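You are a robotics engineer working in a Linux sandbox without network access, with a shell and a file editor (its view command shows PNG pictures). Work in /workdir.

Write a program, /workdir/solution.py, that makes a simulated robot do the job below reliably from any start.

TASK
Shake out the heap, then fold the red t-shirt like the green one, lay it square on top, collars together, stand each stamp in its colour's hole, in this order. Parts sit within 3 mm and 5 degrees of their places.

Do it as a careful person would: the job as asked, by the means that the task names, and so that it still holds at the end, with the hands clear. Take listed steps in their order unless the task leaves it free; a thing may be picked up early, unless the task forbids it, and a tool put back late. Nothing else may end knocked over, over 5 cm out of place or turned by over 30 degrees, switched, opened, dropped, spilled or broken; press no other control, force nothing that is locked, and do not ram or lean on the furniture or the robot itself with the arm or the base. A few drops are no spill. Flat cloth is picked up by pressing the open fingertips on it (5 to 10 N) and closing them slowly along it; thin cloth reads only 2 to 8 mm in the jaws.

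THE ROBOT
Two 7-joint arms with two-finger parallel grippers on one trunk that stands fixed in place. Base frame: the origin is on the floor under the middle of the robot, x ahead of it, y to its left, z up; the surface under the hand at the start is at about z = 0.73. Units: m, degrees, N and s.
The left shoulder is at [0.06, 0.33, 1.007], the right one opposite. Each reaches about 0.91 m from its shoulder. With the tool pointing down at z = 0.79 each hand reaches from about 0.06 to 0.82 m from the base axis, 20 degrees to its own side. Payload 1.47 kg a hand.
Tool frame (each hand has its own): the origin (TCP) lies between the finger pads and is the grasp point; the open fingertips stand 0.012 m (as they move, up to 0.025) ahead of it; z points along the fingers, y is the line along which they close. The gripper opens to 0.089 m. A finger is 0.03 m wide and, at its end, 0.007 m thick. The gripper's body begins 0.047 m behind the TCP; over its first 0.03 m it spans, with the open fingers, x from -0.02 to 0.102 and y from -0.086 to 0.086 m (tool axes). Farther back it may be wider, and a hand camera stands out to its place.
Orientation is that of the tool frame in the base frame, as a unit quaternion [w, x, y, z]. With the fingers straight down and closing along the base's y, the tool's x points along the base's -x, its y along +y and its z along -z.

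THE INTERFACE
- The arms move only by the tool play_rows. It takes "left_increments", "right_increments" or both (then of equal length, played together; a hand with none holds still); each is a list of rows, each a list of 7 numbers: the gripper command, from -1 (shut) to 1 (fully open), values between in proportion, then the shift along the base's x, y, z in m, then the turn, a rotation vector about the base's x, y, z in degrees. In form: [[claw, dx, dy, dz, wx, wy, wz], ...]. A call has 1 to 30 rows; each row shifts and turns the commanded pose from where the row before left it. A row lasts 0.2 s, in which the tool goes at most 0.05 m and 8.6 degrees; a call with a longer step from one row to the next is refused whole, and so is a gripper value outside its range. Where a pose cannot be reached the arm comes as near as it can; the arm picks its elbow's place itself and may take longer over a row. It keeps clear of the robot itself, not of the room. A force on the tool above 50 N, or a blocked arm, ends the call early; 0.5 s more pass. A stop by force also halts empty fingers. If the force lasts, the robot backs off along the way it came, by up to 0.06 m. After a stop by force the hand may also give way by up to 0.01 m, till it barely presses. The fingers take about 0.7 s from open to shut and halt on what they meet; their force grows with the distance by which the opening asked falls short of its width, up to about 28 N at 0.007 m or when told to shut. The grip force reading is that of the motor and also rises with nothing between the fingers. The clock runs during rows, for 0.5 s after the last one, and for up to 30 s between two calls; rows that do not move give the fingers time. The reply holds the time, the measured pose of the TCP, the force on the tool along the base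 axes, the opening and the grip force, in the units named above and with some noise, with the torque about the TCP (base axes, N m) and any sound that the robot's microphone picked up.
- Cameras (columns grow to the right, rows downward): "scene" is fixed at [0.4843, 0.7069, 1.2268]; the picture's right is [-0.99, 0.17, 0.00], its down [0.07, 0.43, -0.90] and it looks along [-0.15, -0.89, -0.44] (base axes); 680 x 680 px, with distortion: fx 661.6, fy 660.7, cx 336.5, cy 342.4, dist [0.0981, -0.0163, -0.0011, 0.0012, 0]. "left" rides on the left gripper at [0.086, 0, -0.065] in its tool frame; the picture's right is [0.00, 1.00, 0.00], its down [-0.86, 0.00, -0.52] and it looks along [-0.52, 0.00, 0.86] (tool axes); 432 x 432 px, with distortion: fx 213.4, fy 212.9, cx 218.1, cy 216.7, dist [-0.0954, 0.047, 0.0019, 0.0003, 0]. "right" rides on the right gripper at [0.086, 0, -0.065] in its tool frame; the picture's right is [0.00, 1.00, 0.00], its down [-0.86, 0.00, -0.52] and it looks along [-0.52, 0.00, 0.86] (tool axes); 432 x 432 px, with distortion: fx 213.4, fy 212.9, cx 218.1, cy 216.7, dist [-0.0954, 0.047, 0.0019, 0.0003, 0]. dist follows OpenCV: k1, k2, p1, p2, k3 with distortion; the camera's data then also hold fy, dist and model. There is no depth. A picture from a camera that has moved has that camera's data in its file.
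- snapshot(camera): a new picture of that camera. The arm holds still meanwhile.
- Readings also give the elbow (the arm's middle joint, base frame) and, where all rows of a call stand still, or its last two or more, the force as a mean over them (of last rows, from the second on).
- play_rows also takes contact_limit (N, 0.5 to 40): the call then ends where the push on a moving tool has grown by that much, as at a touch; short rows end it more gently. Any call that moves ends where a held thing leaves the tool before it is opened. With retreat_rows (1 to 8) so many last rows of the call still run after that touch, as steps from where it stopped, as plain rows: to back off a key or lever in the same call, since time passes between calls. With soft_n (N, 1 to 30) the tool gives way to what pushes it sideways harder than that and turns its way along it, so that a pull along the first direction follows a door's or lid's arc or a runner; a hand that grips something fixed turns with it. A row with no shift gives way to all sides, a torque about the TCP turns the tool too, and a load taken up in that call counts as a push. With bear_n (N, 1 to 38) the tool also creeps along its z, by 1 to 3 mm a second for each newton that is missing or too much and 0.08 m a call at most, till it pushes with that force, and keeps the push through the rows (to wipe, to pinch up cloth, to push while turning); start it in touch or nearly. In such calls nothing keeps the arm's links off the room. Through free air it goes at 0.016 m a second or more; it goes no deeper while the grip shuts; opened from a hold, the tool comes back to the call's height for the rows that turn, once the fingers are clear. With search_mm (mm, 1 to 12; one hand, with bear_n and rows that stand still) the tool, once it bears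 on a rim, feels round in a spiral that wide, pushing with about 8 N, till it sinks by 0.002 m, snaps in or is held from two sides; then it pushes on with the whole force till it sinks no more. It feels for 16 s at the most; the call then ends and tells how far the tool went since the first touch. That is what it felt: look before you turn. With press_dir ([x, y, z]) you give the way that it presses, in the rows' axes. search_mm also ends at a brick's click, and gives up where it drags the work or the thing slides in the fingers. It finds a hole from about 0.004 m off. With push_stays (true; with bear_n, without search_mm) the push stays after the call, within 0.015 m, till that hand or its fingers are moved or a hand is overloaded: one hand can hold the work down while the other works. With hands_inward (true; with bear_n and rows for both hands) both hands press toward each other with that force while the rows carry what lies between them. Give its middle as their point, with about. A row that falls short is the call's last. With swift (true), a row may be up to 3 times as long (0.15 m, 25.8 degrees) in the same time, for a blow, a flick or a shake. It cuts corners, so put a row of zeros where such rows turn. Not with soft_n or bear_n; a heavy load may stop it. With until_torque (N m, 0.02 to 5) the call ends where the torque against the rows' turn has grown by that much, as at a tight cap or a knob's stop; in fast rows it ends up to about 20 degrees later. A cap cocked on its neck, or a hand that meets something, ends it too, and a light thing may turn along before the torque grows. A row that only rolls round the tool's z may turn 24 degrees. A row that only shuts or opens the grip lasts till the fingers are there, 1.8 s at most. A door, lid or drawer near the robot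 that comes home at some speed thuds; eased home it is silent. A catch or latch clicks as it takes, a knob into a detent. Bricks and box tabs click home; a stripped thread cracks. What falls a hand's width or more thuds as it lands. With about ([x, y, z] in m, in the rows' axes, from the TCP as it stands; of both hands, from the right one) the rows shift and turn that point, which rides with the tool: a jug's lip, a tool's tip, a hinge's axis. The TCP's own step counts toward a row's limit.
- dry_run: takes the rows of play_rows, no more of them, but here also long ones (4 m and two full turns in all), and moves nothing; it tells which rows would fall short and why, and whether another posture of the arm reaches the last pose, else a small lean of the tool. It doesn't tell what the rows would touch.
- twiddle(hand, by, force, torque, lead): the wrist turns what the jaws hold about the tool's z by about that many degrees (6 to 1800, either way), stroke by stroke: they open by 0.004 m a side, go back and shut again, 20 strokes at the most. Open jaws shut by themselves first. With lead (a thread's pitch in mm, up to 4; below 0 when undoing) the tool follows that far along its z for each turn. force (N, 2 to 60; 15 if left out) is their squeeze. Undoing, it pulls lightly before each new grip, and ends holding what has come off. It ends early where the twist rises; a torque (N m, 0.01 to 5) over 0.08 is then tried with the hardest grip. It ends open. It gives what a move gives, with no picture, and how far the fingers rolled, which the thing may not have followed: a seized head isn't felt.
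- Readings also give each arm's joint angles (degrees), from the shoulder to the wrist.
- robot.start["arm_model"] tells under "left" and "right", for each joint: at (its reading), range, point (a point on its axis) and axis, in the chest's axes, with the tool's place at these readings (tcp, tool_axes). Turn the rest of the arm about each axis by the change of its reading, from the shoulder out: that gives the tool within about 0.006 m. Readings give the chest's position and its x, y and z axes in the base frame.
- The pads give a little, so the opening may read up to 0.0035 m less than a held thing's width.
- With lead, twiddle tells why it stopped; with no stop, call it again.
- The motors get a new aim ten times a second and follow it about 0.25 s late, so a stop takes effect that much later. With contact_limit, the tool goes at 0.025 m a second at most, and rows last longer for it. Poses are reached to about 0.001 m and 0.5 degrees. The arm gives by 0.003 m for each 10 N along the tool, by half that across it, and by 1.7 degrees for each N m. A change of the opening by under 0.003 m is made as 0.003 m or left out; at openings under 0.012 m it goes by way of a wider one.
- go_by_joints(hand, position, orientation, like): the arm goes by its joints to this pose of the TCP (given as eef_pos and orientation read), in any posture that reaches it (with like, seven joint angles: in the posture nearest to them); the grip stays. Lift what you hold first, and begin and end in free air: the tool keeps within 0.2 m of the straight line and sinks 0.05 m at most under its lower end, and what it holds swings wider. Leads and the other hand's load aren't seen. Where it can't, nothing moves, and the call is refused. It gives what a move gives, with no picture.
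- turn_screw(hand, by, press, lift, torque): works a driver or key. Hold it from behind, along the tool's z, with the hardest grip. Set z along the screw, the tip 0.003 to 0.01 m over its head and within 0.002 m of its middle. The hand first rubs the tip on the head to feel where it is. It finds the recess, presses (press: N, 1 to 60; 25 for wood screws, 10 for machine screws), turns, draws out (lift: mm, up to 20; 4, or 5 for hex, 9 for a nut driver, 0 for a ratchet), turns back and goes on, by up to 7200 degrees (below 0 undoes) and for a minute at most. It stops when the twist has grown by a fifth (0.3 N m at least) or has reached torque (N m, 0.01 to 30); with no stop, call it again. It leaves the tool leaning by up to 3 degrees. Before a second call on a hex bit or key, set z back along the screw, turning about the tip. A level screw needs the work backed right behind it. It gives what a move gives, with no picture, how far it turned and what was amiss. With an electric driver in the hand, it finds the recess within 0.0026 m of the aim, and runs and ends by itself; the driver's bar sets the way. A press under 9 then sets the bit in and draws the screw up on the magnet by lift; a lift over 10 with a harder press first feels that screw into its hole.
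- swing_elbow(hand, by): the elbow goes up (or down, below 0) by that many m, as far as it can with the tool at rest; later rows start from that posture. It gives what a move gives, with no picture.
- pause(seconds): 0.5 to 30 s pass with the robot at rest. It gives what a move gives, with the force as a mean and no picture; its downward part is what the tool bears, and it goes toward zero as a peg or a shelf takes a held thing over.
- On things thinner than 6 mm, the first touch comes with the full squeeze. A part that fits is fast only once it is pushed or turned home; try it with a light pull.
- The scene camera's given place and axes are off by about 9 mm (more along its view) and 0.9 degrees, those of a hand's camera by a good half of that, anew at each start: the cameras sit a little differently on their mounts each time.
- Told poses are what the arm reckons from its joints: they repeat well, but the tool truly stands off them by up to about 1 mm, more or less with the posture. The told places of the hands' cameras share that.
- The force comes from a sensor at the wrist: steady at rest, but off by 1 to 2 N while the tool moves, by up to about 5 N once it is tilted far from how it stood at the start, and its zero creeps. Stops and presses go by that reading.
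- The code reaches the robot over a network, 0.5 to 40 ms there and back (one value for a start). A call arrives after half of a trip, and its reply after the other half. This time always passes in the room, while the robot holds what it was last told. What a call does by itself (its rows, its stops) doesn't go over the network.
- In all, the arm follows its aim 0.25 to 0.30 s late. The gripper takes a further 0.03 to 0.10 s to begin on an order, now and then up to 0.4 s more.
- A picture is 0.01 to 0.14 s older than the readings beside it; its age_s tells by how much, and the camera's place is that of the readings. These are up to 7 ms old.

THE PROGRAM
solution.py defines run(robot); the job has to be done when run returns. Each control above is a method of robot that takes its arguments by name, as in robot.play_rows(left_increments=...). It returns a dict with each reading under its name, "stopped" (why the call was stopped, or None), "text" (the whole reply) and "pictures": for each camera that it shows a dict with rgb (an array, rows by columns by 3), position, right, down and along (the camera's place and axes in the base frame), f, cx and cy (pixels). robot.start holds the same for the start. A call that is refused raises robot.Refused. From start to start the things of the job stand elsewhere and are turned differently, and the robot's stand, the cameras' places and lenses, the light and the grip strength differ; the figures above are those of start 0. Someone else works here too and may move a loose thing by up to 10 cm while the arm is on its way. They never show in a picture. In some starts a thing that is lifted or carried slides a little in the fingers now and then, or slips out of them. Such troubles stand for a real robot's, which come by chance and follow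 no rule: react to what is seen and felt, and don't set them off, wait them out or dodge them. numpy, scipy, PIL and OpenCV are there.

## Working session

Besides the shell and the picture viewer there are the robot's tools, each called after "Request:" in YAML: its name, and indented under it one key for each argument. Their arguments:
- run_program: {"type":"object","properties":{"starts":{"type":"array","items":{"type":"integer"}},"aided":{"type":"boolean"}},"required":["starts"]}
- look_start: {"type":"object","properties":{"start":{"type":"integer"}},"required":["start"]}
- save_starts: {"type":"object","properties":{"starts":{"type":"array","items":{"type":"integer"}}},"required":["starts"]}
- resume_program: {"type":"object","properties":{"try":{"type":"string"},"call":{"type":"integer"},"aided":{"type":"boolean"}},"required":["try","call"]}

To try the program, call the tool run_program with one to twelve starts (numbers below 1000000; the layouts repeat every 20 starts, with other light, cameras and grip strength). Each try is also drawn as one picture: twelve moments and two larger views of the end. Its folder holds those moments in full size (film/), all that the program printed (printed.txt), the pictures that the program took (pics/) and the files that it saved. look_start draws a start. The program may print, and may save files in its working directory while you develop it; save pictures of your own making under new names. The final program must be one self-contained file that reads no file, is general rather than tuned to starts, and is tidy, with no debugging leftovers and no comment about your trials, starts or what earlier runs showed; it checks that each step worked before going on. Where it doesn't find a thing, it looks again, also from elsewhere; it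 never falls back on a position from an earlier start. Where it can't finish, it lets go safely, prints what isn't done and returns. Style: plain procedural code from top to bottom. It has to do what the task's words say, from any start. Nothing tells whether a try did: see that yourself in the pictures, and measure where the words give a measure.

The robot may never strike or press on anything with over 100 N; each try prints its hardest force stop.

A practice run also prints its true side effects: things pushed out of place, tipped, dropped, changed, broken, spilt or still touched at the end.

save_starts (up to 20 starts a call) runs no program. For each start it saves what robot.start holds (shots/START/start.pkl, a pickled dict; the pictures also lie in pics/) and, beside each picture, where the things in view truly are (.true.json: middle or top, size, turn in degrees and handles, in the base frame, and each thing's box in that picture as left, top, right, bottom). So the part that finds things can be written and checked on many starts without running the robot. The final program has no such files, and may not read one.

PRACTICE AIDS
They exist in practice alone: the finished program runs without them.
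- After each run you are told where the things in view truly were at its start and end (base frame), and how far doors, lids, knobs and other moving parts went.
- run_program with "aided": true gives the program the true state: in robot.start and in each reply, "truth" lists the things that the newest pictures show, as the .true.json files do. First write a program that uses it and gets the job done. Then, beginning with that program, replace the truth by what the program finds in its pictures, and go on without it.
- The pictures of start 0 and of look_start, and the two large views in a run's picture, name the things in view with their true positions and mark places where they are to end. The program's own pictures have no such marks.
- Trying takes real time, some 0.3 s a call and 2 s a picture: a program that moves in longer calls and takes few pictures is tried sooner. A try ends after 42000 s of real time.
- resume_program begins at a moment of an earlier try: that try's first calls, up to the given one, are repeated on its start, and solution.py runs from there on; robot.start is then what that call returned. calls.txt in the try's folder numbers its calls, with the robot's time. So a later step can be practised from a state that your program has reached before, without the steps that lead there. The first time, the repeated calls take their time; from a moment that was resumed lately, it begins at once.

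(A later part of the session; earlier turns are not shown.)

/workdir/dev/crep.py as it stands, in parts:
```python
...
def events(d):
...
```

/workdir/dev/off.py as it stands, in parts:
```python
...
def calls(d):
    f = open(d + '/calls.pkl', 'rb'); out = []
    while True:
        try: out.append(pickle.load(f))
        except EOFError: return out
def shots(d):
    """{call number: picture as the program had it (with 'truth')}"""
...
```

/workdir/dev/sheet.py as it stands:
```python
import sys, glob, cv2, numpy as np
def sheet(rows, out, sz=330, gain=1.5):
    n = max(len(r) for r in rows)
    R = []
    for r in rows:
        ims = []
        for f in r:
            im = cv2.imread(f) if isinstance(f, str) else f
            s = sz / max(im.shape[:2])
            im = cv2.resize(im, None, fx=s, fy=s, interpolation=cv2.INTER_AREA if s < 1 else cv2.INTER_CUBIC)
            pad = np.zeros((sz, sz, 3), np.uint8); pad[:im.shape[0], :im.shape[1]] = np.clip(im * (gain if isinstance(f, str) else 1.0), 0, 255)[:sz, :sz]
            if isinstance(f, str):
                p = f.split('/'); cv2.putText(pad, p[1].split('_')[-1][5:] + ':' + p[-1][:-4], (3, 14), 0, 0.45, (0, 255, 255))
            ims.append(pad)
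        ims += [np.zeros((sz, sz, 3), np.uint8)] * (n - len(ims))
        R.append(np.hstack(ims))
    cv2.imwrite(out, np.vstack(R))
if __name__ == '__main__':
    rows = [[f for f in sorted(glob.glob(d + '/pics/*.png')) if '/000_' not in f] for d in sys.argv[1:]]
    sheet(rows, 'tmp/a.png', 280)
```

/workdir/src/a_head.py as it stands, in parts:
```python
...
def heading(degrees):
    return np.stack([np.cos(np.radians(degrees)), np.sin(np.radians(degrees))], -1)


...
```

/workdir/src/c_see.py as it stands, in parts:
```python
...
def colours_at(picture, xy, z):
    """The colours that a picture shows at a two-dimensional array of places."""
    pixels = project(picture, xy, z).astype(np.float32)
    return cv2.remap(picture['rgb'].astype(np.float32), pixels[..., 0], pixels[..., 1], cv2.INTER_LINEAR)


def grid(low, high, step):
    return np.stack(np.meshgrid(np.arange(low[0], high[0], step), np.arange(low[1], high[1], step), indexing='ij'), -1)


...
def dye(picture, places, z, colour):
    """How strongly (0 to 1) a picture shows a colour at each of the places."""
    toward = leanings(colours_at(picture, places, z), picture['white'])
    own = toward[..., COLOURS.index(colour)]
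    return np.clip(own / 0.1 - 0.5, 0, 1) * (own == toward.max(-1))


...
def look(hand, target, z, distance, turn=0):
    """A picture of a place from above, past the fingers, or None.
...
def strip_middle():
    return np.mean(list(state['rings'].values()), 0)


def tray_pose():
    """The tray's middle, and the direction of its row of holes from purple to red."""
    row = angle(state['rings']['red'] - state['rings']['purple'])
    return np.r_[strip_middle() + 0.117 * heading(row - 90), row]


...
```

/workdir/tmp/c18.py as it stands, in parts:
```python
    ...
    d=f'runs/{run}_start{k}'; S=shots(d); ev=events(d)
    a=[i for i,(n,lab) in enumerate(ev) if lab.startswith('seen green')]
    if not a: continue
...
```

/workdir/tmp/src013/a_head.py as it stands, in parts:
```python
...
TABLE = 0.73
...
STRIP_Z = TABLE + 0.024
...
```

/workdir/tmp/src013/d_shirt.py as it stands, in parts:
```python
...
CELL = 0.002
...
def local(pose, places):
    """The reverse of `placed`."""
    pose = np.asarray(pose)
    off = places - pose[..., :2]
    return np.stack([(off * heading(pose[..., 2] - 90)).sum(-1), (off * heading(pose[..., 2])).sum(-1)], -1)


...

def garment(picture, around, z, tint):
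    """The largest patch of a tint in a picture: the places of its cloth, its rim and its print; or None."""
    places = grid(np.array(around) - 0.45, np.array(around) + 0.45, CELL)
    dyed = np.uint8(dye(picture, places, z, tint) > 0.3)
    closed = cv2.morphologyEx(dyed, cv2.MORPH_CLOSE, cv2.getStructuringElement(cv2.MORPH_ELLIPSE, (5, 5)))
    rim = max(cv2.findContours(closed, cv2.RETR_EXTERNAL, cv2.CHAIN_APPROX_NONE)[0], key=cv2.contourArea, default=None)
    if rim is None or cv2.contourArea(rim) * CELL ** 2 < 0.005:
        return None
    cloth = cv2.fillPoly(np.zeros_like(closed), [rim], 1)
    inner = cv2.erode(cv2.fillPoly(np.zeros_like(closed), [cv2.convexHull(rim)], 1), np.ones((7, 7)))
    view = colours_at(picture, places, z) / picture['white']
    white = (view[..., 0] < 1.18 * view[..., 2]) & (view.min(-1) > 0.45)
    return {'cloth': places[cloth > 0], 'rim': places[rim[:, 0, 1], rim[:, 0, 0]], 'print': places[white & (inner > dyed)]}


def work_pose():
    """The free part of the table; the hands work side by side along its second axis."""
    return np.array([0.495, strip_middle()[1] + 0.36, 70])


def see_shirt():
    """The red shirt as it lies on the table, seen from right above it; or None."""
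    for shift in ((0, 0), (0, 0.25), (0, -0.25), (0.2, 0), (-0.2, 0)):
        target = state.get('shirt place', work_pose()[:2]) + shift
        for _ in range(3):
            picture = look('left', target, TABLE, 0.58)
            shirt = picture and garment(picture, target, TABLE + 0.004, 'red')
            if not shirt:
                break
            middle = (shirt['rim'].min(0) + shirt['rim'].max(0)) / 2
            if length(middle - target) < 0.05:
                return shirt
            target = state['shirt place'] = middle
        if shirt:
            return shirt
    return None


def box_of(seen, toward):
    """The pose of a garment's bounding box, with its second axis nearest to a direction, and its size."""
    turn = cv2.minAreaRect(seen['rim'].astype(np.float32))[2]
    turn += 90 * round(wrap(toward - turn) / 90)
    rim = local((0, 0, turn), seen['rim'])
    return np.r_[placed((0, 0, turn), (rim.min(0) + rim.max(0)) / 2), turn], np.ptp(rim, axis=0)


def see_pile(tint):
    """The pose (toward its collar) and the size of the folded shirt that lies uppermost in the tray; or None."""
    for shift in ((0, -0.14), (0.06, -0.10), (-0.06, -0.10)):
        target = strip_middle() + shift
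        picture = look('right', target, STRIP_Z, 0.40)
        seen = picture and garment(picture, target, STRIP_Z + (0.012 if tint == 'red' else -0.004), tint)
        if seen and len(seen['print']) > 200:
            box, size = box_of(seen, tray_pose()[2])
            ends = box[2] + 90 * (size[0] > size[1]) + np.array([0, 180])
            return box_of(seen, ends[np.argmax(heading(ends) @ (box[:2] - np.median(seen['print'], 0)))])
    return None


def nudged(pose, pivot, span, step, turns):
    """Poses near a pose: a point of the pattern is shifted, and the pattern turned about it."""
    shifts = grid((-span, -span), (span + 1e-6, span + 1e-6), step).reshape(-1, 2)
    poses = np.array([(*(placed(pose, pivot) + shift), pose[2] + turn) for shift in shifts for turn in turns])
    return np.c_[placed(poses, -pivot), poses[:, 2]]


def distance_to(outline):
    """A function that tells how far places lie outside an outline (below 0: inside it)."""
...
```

```bash
cd /workdir; cat dev/wrap.py; cat dev/kfake.py; cat tmp/c16.py tmp/c20.py tmp/c12.py; for k in 0 1 2 3 5 6 7 8 9 10 13 18; do echo "== $k: $(grep -h '\* STEP' runs/013_start$k/log.txt | awk '{printf "%s%s ", $3, ($4=="True"?"":($4=="None"?"(n)":"(X)"))}')"; done
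```

```text
# ================= development only
import pickle as _pickle
np.set_printoptions(precision=4, suppress=True, linewidth=250)
def note(*a):
    with open('log.txt', 'a') as f:
        print('  *', *[round(v, 4) if isinstance(v, float) else v for v in a], file=f)
class Logged:
    def __init__(s, robot):
        s.robot, s.start, s.Refused, s.n, s.t, s.truth = robot, robot.start, robot.Refused, 0, robot.start.get('t', 0), {}
        s.keep(robot.start)
        note('began', time.time())
    def keep(s, r):
        for th in r.get('truth', []):
            s.truth[th['name']] = th
    def __getattr__(s, name):
        def f(**kw):
            t = time.time()
            try:
                r = getattr(s.robot, name)(**kw)
            except s.Refused as e:
                note('REFUSED', name, e); raise
            s.n += 1
            s.keep(r)
            with open('calls.pkl', 'ab') as o:
                _pickle.dump((name, kw, {k: v for k, v in r.items() if k != 'pictures'}, {k: state.get(k) for k in ('mount', 'white', 'wall', 'rings')}), o)
            with open('log.txt', 'a') as o:
                if 't' in r:
                    n = max([len(v) for k, v in kw.items() if k.endswith('increments')] + [0])
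                    print('#%d %s n=%d t=%.1f dt=%.1f real=%.0f' % (s.n, name, n, r['t'], r['t'] - s.t, time.time() - t),
                          *[f"| {h[0]} {np.array(r[h+'_eef_pos'])} w={r[h+'_width']} F={r[h+'_force']} J={np.round(r[h+'_joint angles']).astype(int).tolist()}"
                            for h in HANDS if kw.get('hand') == h or h + '_increments' in kw], file=o)
                    s.t = r['t']
                    for line in r['text'].split('\n'):
                        if not line.startswith(('t:', 'left_', 'right_', 'chest', 'left joints allow', 'right joints allow')):
                            print('   >', line, file=o)
                else:
                    print('#%d SNAP %s' % (s.n, kw.get('camera')), file=o)
            return r
        return f
def guarded(job, robot):
    import traceback
    robot = Logged(robot)
    try:
        job(robot)
    except Exception:
        note('CRASH', traceback.format_exc()); print('CRASH', traceback.format_exc()[-300:])
    note('ended', time.time())
"""Kinematic stand-in robot on top of the program's own arm model (no pictures of its own)."""
import copy
from off import *
class Refused(Exception): pass
class KFake:
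    Refused = Refused
    def __init__(s, k):
        s.start = pickle.load(open(f'/workdir/shots/{k}/start.pkl', 'rb'))
        s.r = {a: copy.deepcopy(b) for a, b in s.start.items() if a not in ('pictures', 'arm_model')}
        state.update(model=s.start['arm_model'], chest=np.array(s.start['chest position']))
        s.q = {h: np.array(s.r[h + '_joint angles'])[None] for h in HANDS}
        s.p = {h: np.array(s.r[h + '_eef_pos'], float) for h in HANDS}
        s.R = {h: Rotation.from_quat(np.roll(s.r[h + '_orientation'], -1)) for h in HANDS}
        s.w = {h: WIDE for h in HANDS}
        s.worst = []
    def state_of(s, h):
        axes = s.R[h].as_matrix()
        lean = unit(axes[:2, 2]) * np.degrees(np.arccos(np.clip(-axes[2, 2], -1, 1)))
        level = Rotation.from_rotvec([-lean[1], lean[0], 0], degrees=True).apply(axes[:, 0])
        return np.array([[*s.p[h], angle(-level), *lean, 0]])
    def reply(s, text='', stopped=None):
        r = s.r = dict(s.r, text=text, stopped=stopped)
        for h in HANDS:
            r[h + '_eef_pos'] = s.p[h].tolist(); r[h + '_orientation'] = np.roll(s.R[h].as_quat(), 1).tolist()
            r[h + '_joint angles'] = s.q[h][0].tolist(); r[h + '_elbow'] = arm_pose(h, s.q[h])[2][0, 3].tolist(); r[h + '_width'] = s.width(h)
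        return r
    def width(s, h): return max(s.w[h], 0.004)
    def row(s, kw): pass
    def play_rows(s, left_increments=None, right_increments=None, swift=False, **kw):
        rows = {h: r for h, r in zip(HANDS, (left_increments, right_increments)) if r}
        n = len(next(iter(rows.values()))); assert 1 <= n <= 30 and all(len(r) == n for r in rows.values())
        for i in range(n):
            for h in rows:
                row = np.array(rows[h][i]); f = 3 if swift else 1
                assert length(row[1:4]) <= 0.05 * f and length(row[4:]) <= 8.6 * f and -1 <= row[0] <= 1, row
                s.p[h] = s.p[h] + row[1:4]; s.R[h] = Rotation.from_rotvec(row[4:], degrees=True) * s.R[h]; s.w[h] = (row[0] + 1) * WIDE / 2
                for _ in range(2): s.q[h] = step_toward(h, s.q[h], s.state_of(h))
            b = {h: arm_balls(h, s.q[h]) for h in HANDS}
            apart = (length(b['left'][0][0][:, None] - b['right'][0][0]) - BALL_RADII - BALL_RADII[:, None]).min()
            s.worst.append((b['left'][1][0], b['right'][1][0], apart, max(length(b[h][0][0, -1] - s.p[h]) for h in HANDS)))
            if min(s.worst[-1][:3]) < -0.003 or s.worst[-1][3] > 0.01:
                f = sys._getframe(); names = []
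                while f: names.append(f.f_code.co_name); f = f.f_back
                if names[3:6] != getattr(s, 'told', None): print('   !!', np.round(s.worst[-1], 3), names[3:6], s.p['left'], s.p['right'], s.q['left'].round(), s.q['right'].round())
                s.told = names[3:6]
            s.r['t'] += 0.2
            stop = s.row(dict(kw, swift=swift))
            if stop: return s.reply('', stop)
        s.r['t'] += 0.5
        return s.reply()
    def go_by_joints(s, hand, position, orientation, like):
        s.p[hand] = np.array(position); s.R[hand] = Rotation.from_quat(np.roll(orientation, -1)); s.q[hand] = np.array(like)[None]
        s.r['t'] += 3
        return s.reply()
    def pause(s, seconds): return s.reply()
    def camera(s, h):
        p = dict(s.start['pictures'][h]); R = s.R[h].as_matrix()
        a = np.radians(31.2)
        p.update(position=s.p[h] + R @ CAMERA, right=R[:, 1], down=R @ [-np.cos(a), 0, -np.sin(a)], along=R @ [-np.sin(a), 0, np.cos(a)])
        return p
    def snapshot(s, camera): return dict(pictures={camera: s.camera(camera)})
"""Strip, packet and pile for lanes: c16.py RUN size lanes"""
import sys; sys.path.insert(0,'/workdir/dev')
from crep import *
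run=sys.argv[1]; size=int(sys.argv[2]); rows=[[],[],[]]
for k in sys.argv[3:]:
    d=f'runs/{run}_start{k}'; S=shots(d); ev=events(d)
    for row,start in zip(rows,('seen shirt fold','seen shirt half','seen red')):
        m=[n for n,lab in ev if lab.startswith(start)]
        if not m: row.append(np.zeros((9,9,3),np.uint8)); continue
        m=m[-1]; c=np.array(S[m]['truth']['red t-shirt']['centre'][:2]); red='red' in start
        if red: c=np.array(S[m]['truth']['folded green t-shirt']['centre'][:2])
        row.append(topview(S[m],f'{k}#{m}',c,0.25 if 'fold' in start else 0.18,0.766 if red else 0.742,0.001 if 'fold' in start else 0.0008)[0])
sheet(rows,'tmp/a.png',size)
"""Green and red on the pile with outlines: c20.py RUN size lanes"""
import sys; sys.path.insert(0,'/workdir/dev')
from crep import *
run=sys.argv[1]; size=int(sys.argv[2]); rows=[[],[]]
for k in sys.argv[3:]:
    d=f'runs/{run}_start{k}'; S=shots(d); ev=events(d)
    for row,tint,z in zip(rows,('green','red'),(0.745,0.764)):
        m=[n for n,lab in ev if lab.startswith('seen '+tint)]
        if not m: row.append(np.zeros((9,9,3),np.uint8)); continue
        p=S[m[-1]]; g=p['truth']['folded green t-shirt']; c=np.array(g['centre'][:2])
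        im,pix=topview(p,f'{k}#{m[-1]}',c,0.16,z,0.0006)
        seen=garment(p,c,z,tint); box,sz=box_of(seen,0); print(k,tint,box,sz,len(seen['cloth'])*CELL**2/sz.prod(),len(seen['print']),local(box,np.median(seen['print'],0)))
        for q in pix(seen['rim']): cv2.circle(im,tuple(q),1,(0,255,255),-1)
        cv2.polylines(im,[pix(placed((*c,g['yaw']+90),np.array(g['size'][:2])/2*np.array([(1,1),(1,-1),(-1,-1),(-1,1)])))],True,(255,255,0),1)
        row.append(im)
sheet(rows,'tmp/a.png',size)
"""Crease positions in the shirt's own frame: c12.py RUN"""
import sys; sys.path.insert(0,'/workdir/dev')
from crep import *
data=pickle.load(open('tmp/states%s.pkl'%sys.argv[1],'rb'))
ups=(0.02,0.1,0.2,0.28,0.34,0.38,0.40); A=[];B=[]
for i,e in enumerate(data):
    if not e['lab'].startswith('fold'): continue
    sh=e['shirt']; first=not data[i-1]['lab'].startswith('fold')
    if first:
        pose0=survey(data[i-1]['shirt'])['pose']
        pose,m=fit_part(sh,pose0,np.r_[COLLAR[1:],[SHOULDER*(-1,1)]][:-1]); fit,m2=fit_part(sh,pose0,CORNER*(-1,1))
        foot=placed(fit,HEM*(-1,1))+0.16*heading(pose0[2]-90); pose=np.r_[foot,angle(placed(pose,THROAT)-foot)]
        shift=local(pose0,pose[:2]),wrap(pose[2]-pose0[2])
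    r=local(pose,sh['rim'])
    f=lambda s:np.array([int(1000*(s*r[np.abs(r[:,1]-u)<0.004,0]).max(initial=-1)) for u in ups])
    if first: c1=f(1); print(e['k'],'shift',np.round(shift[0],3),round(shift[1],1),'first',c1,'other',f(-1)); A.append(c1)
    else: print('      second',f(1)+f(-1)-c1,'width',f(1)+f(-1),'moved',(f(1)-c1)[[0,3,5]]); B.append(f(1)+f(-1)-c1)
print(np.mean(A,0),np.std(A,0)); print(np.mean(B,0),np.std(B,0))
== 0: rope rope diagonal hem(X) hem side(n) side fold fold half pile 
== 1: rope rope diagonal shoulders hem side fold fold half(X) half(X) 
== 2: rope rope diagonal shoulders side side(X) side(X) side side side 
== 3: rope rope diagonal hem side fold fold half pile 
== 5: rope rope diagonal shoulders side(n) side side side hem(n) shoulders side fold fold half pile(n) 
== 6: rope rope diagonal shoulders side side fold fold half pile 
== 7: rope rope diagonal shoulders side(n) side fold fold half pile 
== 8: rope rope diagonal shoulders hem side side fold fold half pile 
== 9: rope rope diagonal hem side(n) side fold fold half pile 
== 10: rope rope diagonal shoulders side(n) side fold fold half(n) 
== 13: rope rope diagonal corner shoulders side side side hem side 
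== 18: rope rope diagonal corner shoulders hem side side fold fold half pile 
```

```bash
cd /workdir; python3 tmp/c16.py 013 300 0 2 3 7 9 2>&1 | tail -5; cat runs/013_start0/printed.txt | head -30; ls runs/013_start0
```

```text
shirt True
missing []
calls.pkl
calls.txt
film
film.png
log.txt
pics
printed.txt
solution.py
```

View /workdir/tmp/a.png

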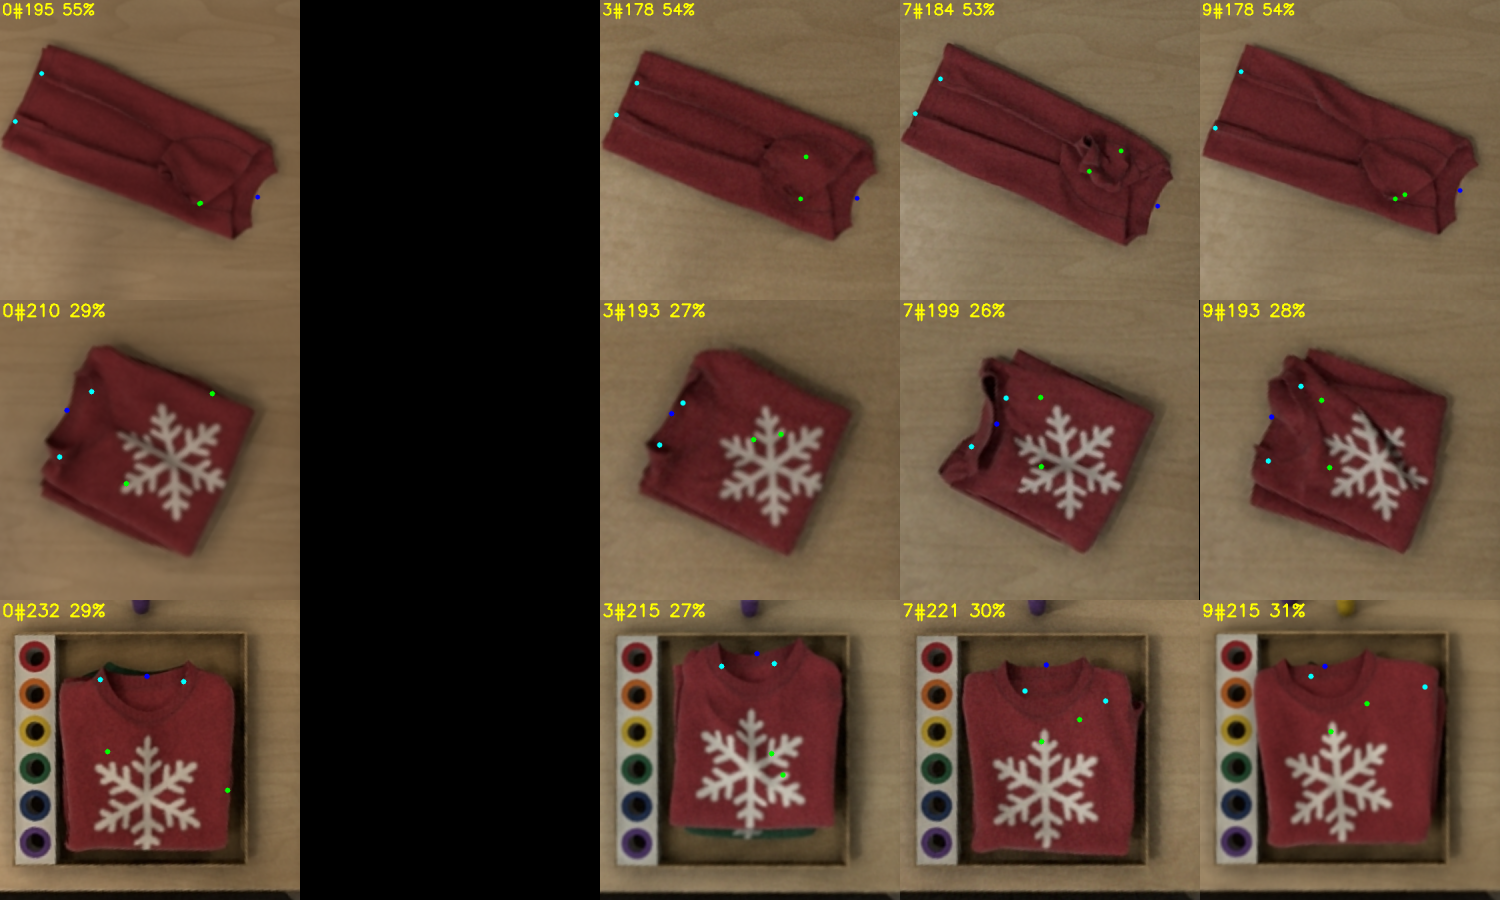

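```bash
cd /workdir; for k in 0 3 6 7 8 9 18; do echo "== $k"; grep -A1 'SEEN red' runs/013_start$k/log.txt | tail -1 | cut -c1-700; grep 'PILE\|LAID' runs/013_start$k/log.txt; done; python3 - <<'E'
import sys; sys.path.insert(0,'dev')
from off import *
c=calls('runs/013_start0')
T={}
for x in c:
    for t in x[2].get('truth',[]): T[t['name']]=t
for k in ('folded green t-shirt','red t-shirt'): print(T[k])
print(T.keys())
E
```

```text
== 0
  * TRUE {'centre': [0.349, -0.266, 0.766], 'corners': [[0.249, -0.171, 0.765], [0.252, -0.358, 0.77], [0.453, -0.36, 0.76], [0.453, -0.165, 0.753]], 'top_z': 0.787, 'own_corners': [[0.452, -0.208, 0.764], [0.449, -0.308, 0.765], [0.319, -0.361, 0.761], [0.365, -0.217, 0.763]], 'lies_open': 0.29, 'neck': [0.456, -0.264, 0.762]}
  * PILE (array([ 0.3671, -0.2666,  0.    ]), array([0.178, 0.216]))
  * LAID True (array([ 0.3583, -0.2642,  0.6987]), array([0.2125, 0.2283]))
== 3
  * TRUE {'centre': [0.373, -0.275, 0.769], 'corners': [[0.281, -0.175, 0.771], [0.282, -0.364, 0.765], [0.469, -0.367, 0.766], [0.468, -0.175, 0.756]], 'top_z': 0.795, 'own_corners': [[0.468, -0.234, 0.767], [0.471, -0.297, 0.768], [0.337, -0.307, 0.771], [0.363, -0.294, 0.768]], 'lies_open': 0.27, 'neck': [0.483, -0.276, 0.759]}
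  * PILE (array([ 0.3651, -0.2687,  0.    ]), array([0.178, 0.216]))
  * LAID True (array([ 0.3873, -0.2778, -1.4502]), array([0.2082, 0.23  ]))
== 6
  * TRUE {'centre': [0.341, -0.249, 0.766], 'corners': [[0.19, -0.16, 0.774], [0.477, -0.364, 0.772], [0.492, -0.215, 0.756], [0.241, -0.078, 0.756]], 'top_z': 0.789, 'own_corners': [[0.272, -0.107, 0.763], [0.37, -0.183, 0.761], [0.371, -0.288, 0.756], [0.377, -0.239, 0.762]], 'lies_open': 0.4, 'neck': [0.483, -0.266, 0.756]}
  * PILE (array([ 0.3651, -0.2682,  0.    ]), array([0.178, 0.216]))
  * LAID True (array([  0.3354,  -0.2502, 157.4569]), array([0.2477, 0.3559]))
== 7
  * TRUE {'centre': [0.351, -0.272, 0.767], 'corners': [[0.255, -0.176, 0.776], [0.247, -0.358, 0.767], [0.46, -0.358, 0.767], [0.454, -0.168, 0.767]], 'top_z': 0.787, 'own_corners': [[0.438, -0.238, 0.766], [0.426, -0.334, 0.769], [0.377, -0.258, 0.769], [0.404, -0.303, 0.77]], 'lies_open': 0.3, 'neck': [0.469, -0.263, 0.756]}
  * PILE (array([ 0.3658, -0.2685,  0.    ]), array([0.176, 0.214]))
  * LAID True (array([ 0.3591, -0.2688, -1.6135]), array([0.2203, 0.2376]))
== 8
  * TRUE {'centre': [0.32, -0.252, 0.763], 'corners': [[0.167, -0.163, 0.745], [0.458, -0.372, 0.766], [0.463, -0.187, 0.763], [0.204, -0.081, 0.736]], 'top_z': 0.79, 'own_corners': [[0.222, -0.099, 0.768], [0.338, -0.194, 0.759], [0.365, -0.289, 0.756], [0.361, -0.279, 0.756]], 'lies_open': 0.39, 'neck': [0.461, -0.267, 0.756]}
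  * PILE (array([ 0.3676, -0.2692,  0.    ]), array([0.178, 0.218]))
  * LAID True (array([  0.3289,  -0.2555, 160.9744]), array([0.228 , 0.3564]))
== 9
  * TRUE {'centre': [0.36, -0.267, 0.767], 'corners': [[0.257, -0.17, 0.767], [0.261, -0.362, 0.765], [0.456, -0.371, 0.778], [0.453, -0.158, 0.77]], 'top_z': 0.788, 'own_corners': [[0.456, -0.221, 0.763], [0.443, -0.358, 0.761], [0.423, -0.288, 0.76], [0.389, -0.245, 0.76]], 'lies_open': 0.31, 'neck': [0.468, -0.238, 0.758]}
  * PILE (array([ 0.3671, -0.2685,  0.    ]), array([0.176, 0.214]))
  * LAID True (array([ 0.3693, -0.2689,  2.1211]), array([0.2317, 0.2361]))
== 18
  * TRUE {'centre': [0.356, -0.284, 0.768], 'corners': [[0.254, -0.208, 0.775], [0.218, -0.39, 0.756], [0.474, -0.352, 0.774], [0.473, -0.166, 0.761]], 'top_z': 0.797, 'own_corners': [[0.218, -0.39, 0.756], [0.442, -0.324, 0.765], [0.404, -0.31, 0.757], [0.406, -0.266, 0.756]], 'lies_open': 0.35, 'neck': [0.47, -0.263, 0.756]}
  * PILE (array([ 0.3672, -0.2673,  0.    ]), array([0.178, 0.216]))
  * LAID True (array([   0.3473,   -0.2721, -176.0995]), array([0.214 , 0.2823]))
{'name': 'folded green t-shirt', 'centre': [0.36, -0.26, 0.744], 'size': [0.189, 0.229, 0.021], 'yaw': -92.0, 'tilt': 0, 'foot_top_z': [0.734, 0.755]}
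{'name': 'red t-shirt', 'centre': [0.341, -0.257, 0.766], 'corners': [[0.242, -0.162, 0.765], [0.244, -0.349, 0.77], [0.445, -0.352, 0.76], [0.446, -0.157, 0.753]], 'top_z': 0.787, 'own_corners': [[0.445, -0.201, 0.764], [0.442, -0.3, 0.765], [0.311, -0.352, 0.761], [0.358, -0.208, 0.763]], 'lies_open': 0.29, 'neck': [0.449, -0.257, 0.762]}
dict_keys(['red t-shirt', 'red peg stamp', 'orange peg stamp', 'yellow peg stamp', 'green peg stamp', 'blue peg stamp', 'purple peg stamp', 'folded green t-shirt', 'gift tray'])
```

```bash
cd /workdir; ls tmp/*.pkl; python3 tmp/c12.py 013 2>&1 | tail -30; grep -h 'REFIT\|FOLDED' runs/013_start*/log.txt | cut -c1-230
```

```text
tmp/old012.pkl
tmp/states011.pkl
tmp/states012.pkl
tmp/states013.pkl
0 shift [ 0.015 -0.   ] 0.5 first [95 95 89 87 87 85 85] other [160 164 164 225 248 172 125]
      second [ 97 101  98  96  95  90  88] width [192 196 187 183 182 175 173] moved [-15 -13 -12]
1 shift [ 0.017 -0.003] 1.4 first [86 88 89 87 89 89 88] other [159 160 157 220 237 179 133]
      second [ 96 100  98  94  93  92  89] width [182 188 187 181 182 181 177] moved [-15 -14 -14]
3 shift [ 0.013 -0.002] 0.9 first [88 90 90 85 88 85 84] other [160 160 160 223 241 174 130]
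      second [93 97 98 99 98 95 94] width [181 187 188 184 186 180 178] moved [-15 -11 -12]
5 shift [ 0.008 -0.002] -0.6 first [96 96 93 90 93 86 81] other [159 159 157 155 165 157 110]
      second [ 91  98 103 102  97 102  97] width [187 194 196 192 190 188 178] moved [ -9  -8 -10]
6 shift [ 0.01  -0.001] 1.0 first [94 98 95 95 99 99 95] other [156 157 159 220 220 164 117]
      second [105 104 109 107 105 101  99] width [199 202 204 202 204 200 194] moved [-3 -5 -6]
7 shift [0.01  0.006] -1.6 first [97 95 87 86 87 85 84] other [159 157 157 213 196 135 104]
      second [87 91 91 92 93 85 79] width [184 186 178 178 180 170 163] moved [-14 -11 -11]
8 shift [ 0.015 -0.01 ] 1.0 first [ 89  94 105  98  99  97  96] other [162 159 161 215 242 180 157]
      second [102 104 100 101 102 101  98] width [191 198 205 199 201 198 194] moved [-6 -6 -5]
9 shift [0.013 0.005] 0.4 first [89 87 85 82 84 83 82] other [158 162 161 229 239 168 113]
      second [112 110 100  96  92  88  87] width [201 197 185 178 176 171 169] moved [-12 -13 -15]
10 shift [0.014 0.001] -0.6 first [89 90 88 84 87 82 73] other [159 157 158 176 185 175 120]
      second [96 97 98 97 92 87 80] width [185 187 186 181 179 169 153] moved [-14 -12 -12]
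18 shift [ 0.014 -0.01 ] 1.4 first [83 91 92 92 97 97 96] other [161 157 160 222 242 175 144]
      second [104 102 105 102  99  94  92] width [187 193 197 194 196 191 188] moved [-10  -9 -11]
[90.6 92.4 91.3 88.6 91.  88.8 86.4] [4.4091 3.4986 5.3488 4.8208 5.2726 6.0795 7.088 ]
[ 98.3 100.4 100.   98.6  96.6  93.5  90.3] [7.0718 4.8826 4.6043 4.2474 4.2237 5.8864 6.694 ]
  * REFIT [   0.5526    0.426  -113.3405] [   0.5351    0.4253 -110.3405] 0.0022829059 [   0.5305    0.4387 -111.3405] 0.0010788958
  * FOLDED 1 True [   0.5428    0.4311 -113.2809] (array([  0.5293,   0.2067, 249.2417]), array([0.3424, 0.4486])) [0.2488 0.2612 0.2575 0.2528 0.3343 0.2263]
  * FOLDED -1 True [   0.5428    0.4311 -113.2809] (array([   0.4684,    0.23  , -114.0343]), array([0.1984, 0.4456])) [0.1925 0.197  0.1901 0.187  0.1836 0.1746]
  * FOLDED 0 True (array([   0.4121,    0.1234, -113.5523]), array([0.2083, 0.2195])) [0.1988 0.198  0.2025 0.2059 0.2069 0.199 ] 1431
  * REFIT [   0.5526    0.4269 -110.4443] [   0.5386    0.4299 -110.4443] 0.0014516315 [   0.5476    0.4399 -110.4443] 0.0012533448
  * FOLDED 1 True [   0.5433    0.4282 -110.4527] (array([  0.543 ,   0.2068, 250.0169]), array([0.3414, 0.4414])) [0.243  0.25   0.2486 0.2488 0.3366 0.236 ]
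  * FOLDED -1 True [   0.5433    0.4282 -110.4527] (array([   0.4844,    0.23  , -110.5561]), array([0.1891, 0.4405])) [0.1831 0.1875 0.188  0.1868 0.1816 0.1798]
  * FOLDED 0 False (array([  0.4794,   0.2224, 249.9439]), array([0.1892, 0.4406])) [0.1837 0.188  0.188  0.1868 0.181  0.1729] 0
  * FOLDED 0 False (array([  0.4737,   0.2159, 251.5647]), array([0.191, 0.437])) [0.1834 0.1897 0.1897 0.1878 0.1828 0.1771] 0
  * REFIT [   0.6438    0.3928 -117.4324] [   0.6315    0.4005 -118.4324] 0.0017000404 [   0.6201    0.4105 -115.4324] 0.0024206154
  * FOLDED 1 True [   0.6347    0.3958 -118.12  ] (array([  0.5776,   0.1913, 242.8076]), array([0.2767, 0.4423])) [0.2442 0.2486 0.246  0.2451 0.2666 0.2406]
  * FOLDED -1 True [   0.6347    0.3958 -118.12  ] (array([  0.55  ,   0.2067, 242.049 ]), array([0.1886, 0.4443])) [0.1834 0.1871 0.1869 0.1862 0.1841 0.1654]
  * FOLDED 0 None (array([  0.5496,   0.2065, 242.0205]), array([0.189 , 0.4451])) [0.1834 0.1871 0.1869 0.1853 0.1825 0.1638] 0
  * REFIT [   0.5963    0.4021 -115.8594] [   0.5857    0.4154 -114.8594] 0.0013536485 [   0.5913    0.4179 -114.8594] 0.0012140939
  * FOLDED 1 True [   0.5914    0.4157 -114.9856] (array([  0.5614,   0.1871, 246.8014]), array([0.3459, 0.4391])) [0.2455 0.25   0.2537 0.2939 0.3422 0.2466]
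  * FOLDED -1 True [   0.5914    0.4157 -114.9856] (array([   0.5118,    0.2151, -115.3197]), array([0.2009, 0.4449])) [0.1879 0.1933 0.1986 0.196  0.196  0.1888]
  * FOLDED 0 True (array([  0.4717,   0.1263, 245.7723]), array([0.209 , 0.2296])) [0.187  0.2087 0.2061 0.2041 0.2033 0.2006] 1402
  * REFIT [   0.5606    0.4206 -112.4508] [   0.5476    0.4246 -112.4508] 0.0011475254 [   0.5536    0.4316 -112.4508] 0.0010944013
  * FOLDED 1 True [   0.5522    0.4226 -112.7451] (array([  0.5438,   0.1996, 248.7908]), array([0.3433, 0.4429])) [0.2477 0.2493 0.2493 0.2484 0.339  0.2322]
  * FOLDED -1 True [   0.5522    0.4226 -112.7451] (array([   0.4858,    0.2258, -112.751 ]), array([0.1911, 0.4462])) [0.1812 0.1857 0.1894 0.1888 0.1857 0.1802]
  * FOLDED 0 True (array([   0.4363,    0.1157, -113.2861]), array([0.2049, 0.2151])) [0.1917 0.2027 0.2019 0.197  0.1946 0.1928] 1503
  * REFIT [   0.6523    0.3945 -114.4348] [   0.6469    0.4023 -115.4348] 0.00097107096 [   0.6302    0.4145 -112.4348] 0.0012053486
  * FOLDED 1 True [   0.6502    0.3977 -115.8701] (array([  0.5891,   0.1944, 245.4042]), array([0.2654, 0.4414])) [0.2561 0.2569 0.2534 0.247  0.2524 0.2167]
  * FOLDED -1 True [   0.6502    0.3977 -115.8701] (array([  0.5678,   0.2044, 245.8545]), array([0.1987, 0.4438])) [0.1935 0.1915 0.1962 0.1962 0.1925 0.1828]
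  * FOLDED 0 True (array([  0.5288,   0.2068, -80.5377]), array([0.2262, 0.094 ])) [0.0569 0.075  0.0855 0.1519 0.1723 0.1805] 0
  * REFIT [   0.5359    0.4163 -108.3934] [   0.5263    0.4232 -109.3934] 0.0018720551 [   0.5369    0.4303 -108.3934] 0.0015877283
  * FOLDED 1 True [   0.5302    0.419  -107.9946] (array([  0.5313,   0.1988, 252.3091]), array([0.3409, 0.4375])) [0.2524 0.2569 0.2574 0.2827 0.3391 0.2492]
  * FOLDED -1 True [   0.5302    0.419  -107.9946] (array([  0.474 ,   0.2201, 252.3499]), array([0.2081, 0.4407])) [0.1998 0.2038 0.2068 0.2031 0.2044 0.1999]
  * FOLDED 0 True (array([   0.4406,    0.1118, -109.4401]), array([0.2117, 0.22  ])) [0.1992 0.2061 0.2068 0.21   0.2107 0.2088] 1402
  * REFIT [   0.6191    0.3892 -114.8561] [   0.612     0.3964 -117.8561] 0.0009530498 [   0.581     0.4096 -111.8561] 0.0019396613
  * FOLDED 1 True [   0.6128    0.3868 -117.1093] (array([  0.5724,   0.1783, 245.7941]), array([0.3085, 0.4407])) [0.2571 0.2542 0.2506 0.2453 0.291  0.215 ]
  * FOLDED -1 True [   0.6128    0.3868 -117.1093] (array([  0.5284,   0.1997, 244.9831]), array([0.1874, 0.442 ])) [0.1843 0.1845 0.1834 0.1791 0.1809 0.1701]
  * FOLDED 0 True (array([  0.4891,   0.1208, 245.4099]), array([0.1937, 0.2174])) [0.1629 0.1862 0.187  0.189  0.1898 0.1898] 1305
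  * REFIT [   0.5984    0.4003 -116.3771] [   0.5887    0.4135 -115.3771] 0.00088257703 [   0.6178    0.4062 -119.3771] 0.0013723808
  * FOLDED 1 True [   0.5944    0.4138 -116.0793] (array([  0.5569,   0.1897, 246.9911]), array([0.3446, 0.4384])) [0.2526 0.2547 0.2634 0.2642 0.3359 0.26  ]
  * FOLDED -1 True [   0.5944    0.4138 -116.0793] (array([   0.5041,    0.2209, -116.1226]), array([0.2076, 0.4425])) [0.1906 0.1977 0.2013 0.2049 0.2013 0.195 ]
  * FOLDED 0 True (array([   0.4681,    0.1398, -118.2016]), array([0.2135, 0.2409])) [0.1486 0.2075 0.2095 0.212  0.2113 0.2121] 1465
  * REFIT [   0.5432    0.4229 -110.4518] [   0.5312    0.4199 -110.4518] 0.0019287869 [   0.5199    0.4369 -108.4518] 0.0011664422
  * FOLDED 1 True [   0.5359    0.4182 -111.4033] (array([  0.5342,   0.1997, 250.6806]), array([0.3369, 0.4441])) [0.2448 0.2517 0.2474 0.2474 0.334  0.2309]
  * FOLDED -1 True [   0.5359    0.4182 -111.4033] (array([   0.4727,    0.2183, -112.0113]), array([0.2048, 0.4404])) [0.2035 0.1983 0.1928 0.1857 0.1771 0.1712]
  * FOLDED 0 True (array([  0.4339,   0.1189, 252.1811]), array([0.205 , 0.2271])) [0.1854 0.2043 0.2024 0.2031 0.2012 0.1961] 1122
```

```bash
cd /workdir; python3 - <<'E'
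import re
p='src/d_shirt.py'; s=open(p).read()
a=s.index('def garment('); b=s.index('def work_pose')
s=s[:a]+'''def rim_of(mask):
    """The contour of a mask's largest patch, or None."""
    closed = cv2.morphologyEx(np.uint8(mask), cv2.MORPH_CLOSE, cv2.getStructuringElement(cv2.MORPH_ELLIPSE, (5, 5)))
    return max(cv2.findContours(closed, cv2.RETR_EXTERNAL, cv2.CHAIN_APPROX_NONE)[0], key=cv2.contourArea, default=None)


def garment(picture, around, z, tint):
    """The largest patch of a tint in a picture: the places of its cloth, its rim and its print; or None."""
    places = grid(np.array(around) - 0.45, np.array(around) + 0.45, CELL)
    dyed = np.uint8(dye(picture, places, z, tint) > 0.3)
    rim = rim_of(dyed)
    if rim is None or cv2.contourArea(rim) * CELL ** 2 < 0.005:
        return None
    inner = cv2.erode(cv2.fillPoly(np.zeros_like(dyed), [cv2.convexHull(rim)], 1), np.ones((3, 3)))
    view = colours_at(picture, places, z) / picture['white']
    white = (view[..., 0] < 1.18 * view[..., 2]) & (view.min(-1) > 0.45) & (inner > dyed)
    rim = rim_of(dyed | white)
    cloth = cv2.fillPoly(np.zeros_like(dyed), [rim], 1) > 0
    return {'cloth': places[cloth], 'rim': places[rim[:, 0, 1], rim[:, 0, 0]], 'print': places[white & cloth]}


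'''+s[b:]
s=s.replace("picture = look('left', target, TABLE, 0.58)","picture = look('left' if target[1] > strip_middle()[1] + 0.05 else 'right', target, TABLE, 0.58)")
a=s.index('def see_pile('); b=s.index('def nudged')
s=s[:a]+'''def see_pile(tint):
    """The folded shirt that lies uppermost in the tray, with its pose (toward its collar) and its size; or None."""
    for shift in ((0, -0.14), (0.06, -0.10), (-0.06, -0.10)):
        target = strip_middle() + shift
        picture = look('right', target, STRIP_Z, 0.40)
        seen = picture and garment(picture, target, TABLE + (0.034 if tint == 'red' else 0.015), tint)
        if seen and len(seen['print']) > 200:
            box, size = box_of(seen, tray_pose()[2])
            ends = box[2] + 90 * (size[0] > size[1]) + np.array([0, 180])
            seen['pose'], seen['size'] = box_of(seen, ends[np.argmax(heading(ends) @ (box[:2] - np.median(seen['print'], 0)))])
            return seen
    return None


def edges(shirt, pose, ups):
    """How far a shirt reaches to either side of a pose's second axis, at some places along it."""
    rim = local(pose, shirt['rim'])
    return np.array([[(side * rim[np.abs(rim[:, 1] - up) < 0.004, 0]).max(initial=0) for up in ups] for side in (1, -1)])


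'''+s[b:]
open(p,'w').write(s)
E
cat > tmp/c21.py <<'E'
"""Neatness numbers on the pile: c21.py RUN lanes"""
import sys; sys.path.insert(0,'/workdir/dev')
from crep import *
run=sys.argv[1]; rows=[]
for k in sys.argv[2:]:
    d=f'runs/{run}_start{k}'; S=shots(d); ev=events(d)
    G=[n for n,lab in ev if lab.startswith('seen green')]
    for n,lab in ev:
        if not lab.startswith('seen red'): continue
        g=S[max(m for m in G if m<n)]; c=np.array(g['truth']['folded green t-shirt']['centre'][:2])
        green=garment(g,c,0.745,'green'); red=garment(S[n],c,0.764,'red')
        gb,gs=box_of(green,0); rb,rs=box_of(red,0)
        rim=local(gb,red['rim']); cl=local(rb,red['cloth'])
        far=rim[rim[:,1]>rim[:,1].max()-0.012,0]
        print(k,n,'green',gb,gs,'fill %.3f'%(len(green['cloth'])*CELL**2/gs.prod()),len(green['print']),local(gb,green['print'].mean(0)),'| red',rs,'fill %.3f'%(len(red['cloth'])*CELL**2/rs.prod()),len(red['print']),local(gb,red['print'].mean(0)),'edges',np.r_[rim.max(0)-gs/2,-rim.min(0)-gs/2],'collar %.3f'%((far.min()+far.max())/2))
        print('      ',edges(red,gb,np.linspace(-0.09,0.08,7)).ravel(), 'green', edges(green,gb,np.linspace(-0.09,0.08,7)).ravel())
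E
python3 tmp/c21.py 013 0 3 7 9 18
```

```text
0 232 green [ 0.366 -0.266  0.   ] [0.18  0.218] fill 0.933 1812 [-0.0009 -0.0456] | red [0.214  0.2284] fill 0.908 1353 [-0.0013 -0.0558] edges [ 0.014 -0.002  0.02   0.014] collar 0.005
       [0.096 0.1   0.102 0.102 0.104 0.104 0.1   0.1   0.106 0.106 0.106 0.108 0.108 0.106] green [0.084 0.086 0.086 0.088 0.09  0.09  0.09  0.084 0.084 0.086 0.088 0.088 0.088 0.09 ]
3 215 green [ 0.365 -0.268  0.   ] [0.18 0.22] fill 0.927 1945 [-0.0011 -0.0464] | red [0.2099 0.23  ] fill 0.887 1504 [ 0.0019 -0.0228] edges [ 0.024  0.026  0.008 -0.018] collar 0.008
       [0.102 0.102 0.104 0.106 0.112 0.114 0.112 0.096 0.096 0.094 0.092 0.09  0.092 0.09 ] green [0.084 0.086 0.088 0.09  0.09  0.09  0.09  0.084 0.086 0.086 0.088 0.088 0.088 0.088]
7 221 green [ 0.365 -0.268  0.   ] [0.18  0.216] fill 0.940 1906 [-0.0007 -0.0458] | red [0.2221 0.2391] fill 0.860 1488 [-0.0045 -0.0457] edges [0.024 0.004 0.018 0.02 ] collar -0.001
       [0.1   0.102 0.108 0.106 0.108 0.114 0.098 0.094 0.094 0.094 0.098 0.102 0.108 0.106] green [0.084 0.086 0.088 0.088 0.09  0.09  0.09  0.084 0.086 0.088 0.088 0.088 0.088 0.09 ]
9 215 green [ 0.367 -0.268  0.   ] [0.18  0.216] fill 0.942 1940 [-0.0011 -0.046 ] | red [0.2299 0.2375] fill 0.880 1434 [-0.0132 -0.0394] edges [0.026 0.014 0.024 0.01 ] collar 0.021
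       [0.098 0.108 0.108 0.114 0.114 0.116 0.108 0.1   0.102 0.108 0.11  0.11  0.112 0.114] green [0.084 0.086 0.088 0.088 0.09  0.09  0.09  0.084 0.086 0.088 0.088 0.088 0.09  0.09 ]
18 279 green [ 0.368 -0.268  0.   ] [0.18  0.218] fill 0.937 1854 [-0.0019 -0.0471] | red [0.216  0.2826] fill 0.842 1376 [ 0.0022 -0.0124] edges [0.03  0.014 0.018 0.046] collar 0.011
       [0.116 0.112 0.112 0.108 0.108 0.106 0.104 0.08  0.09  0.096 0.1   0.106 0.106 0.108] green [0.082 0.086 0.086 0.088 0.09  0.09  0.09  0.086 0.086 0.088 0.09  0.09  0.09  0.09 ]
```

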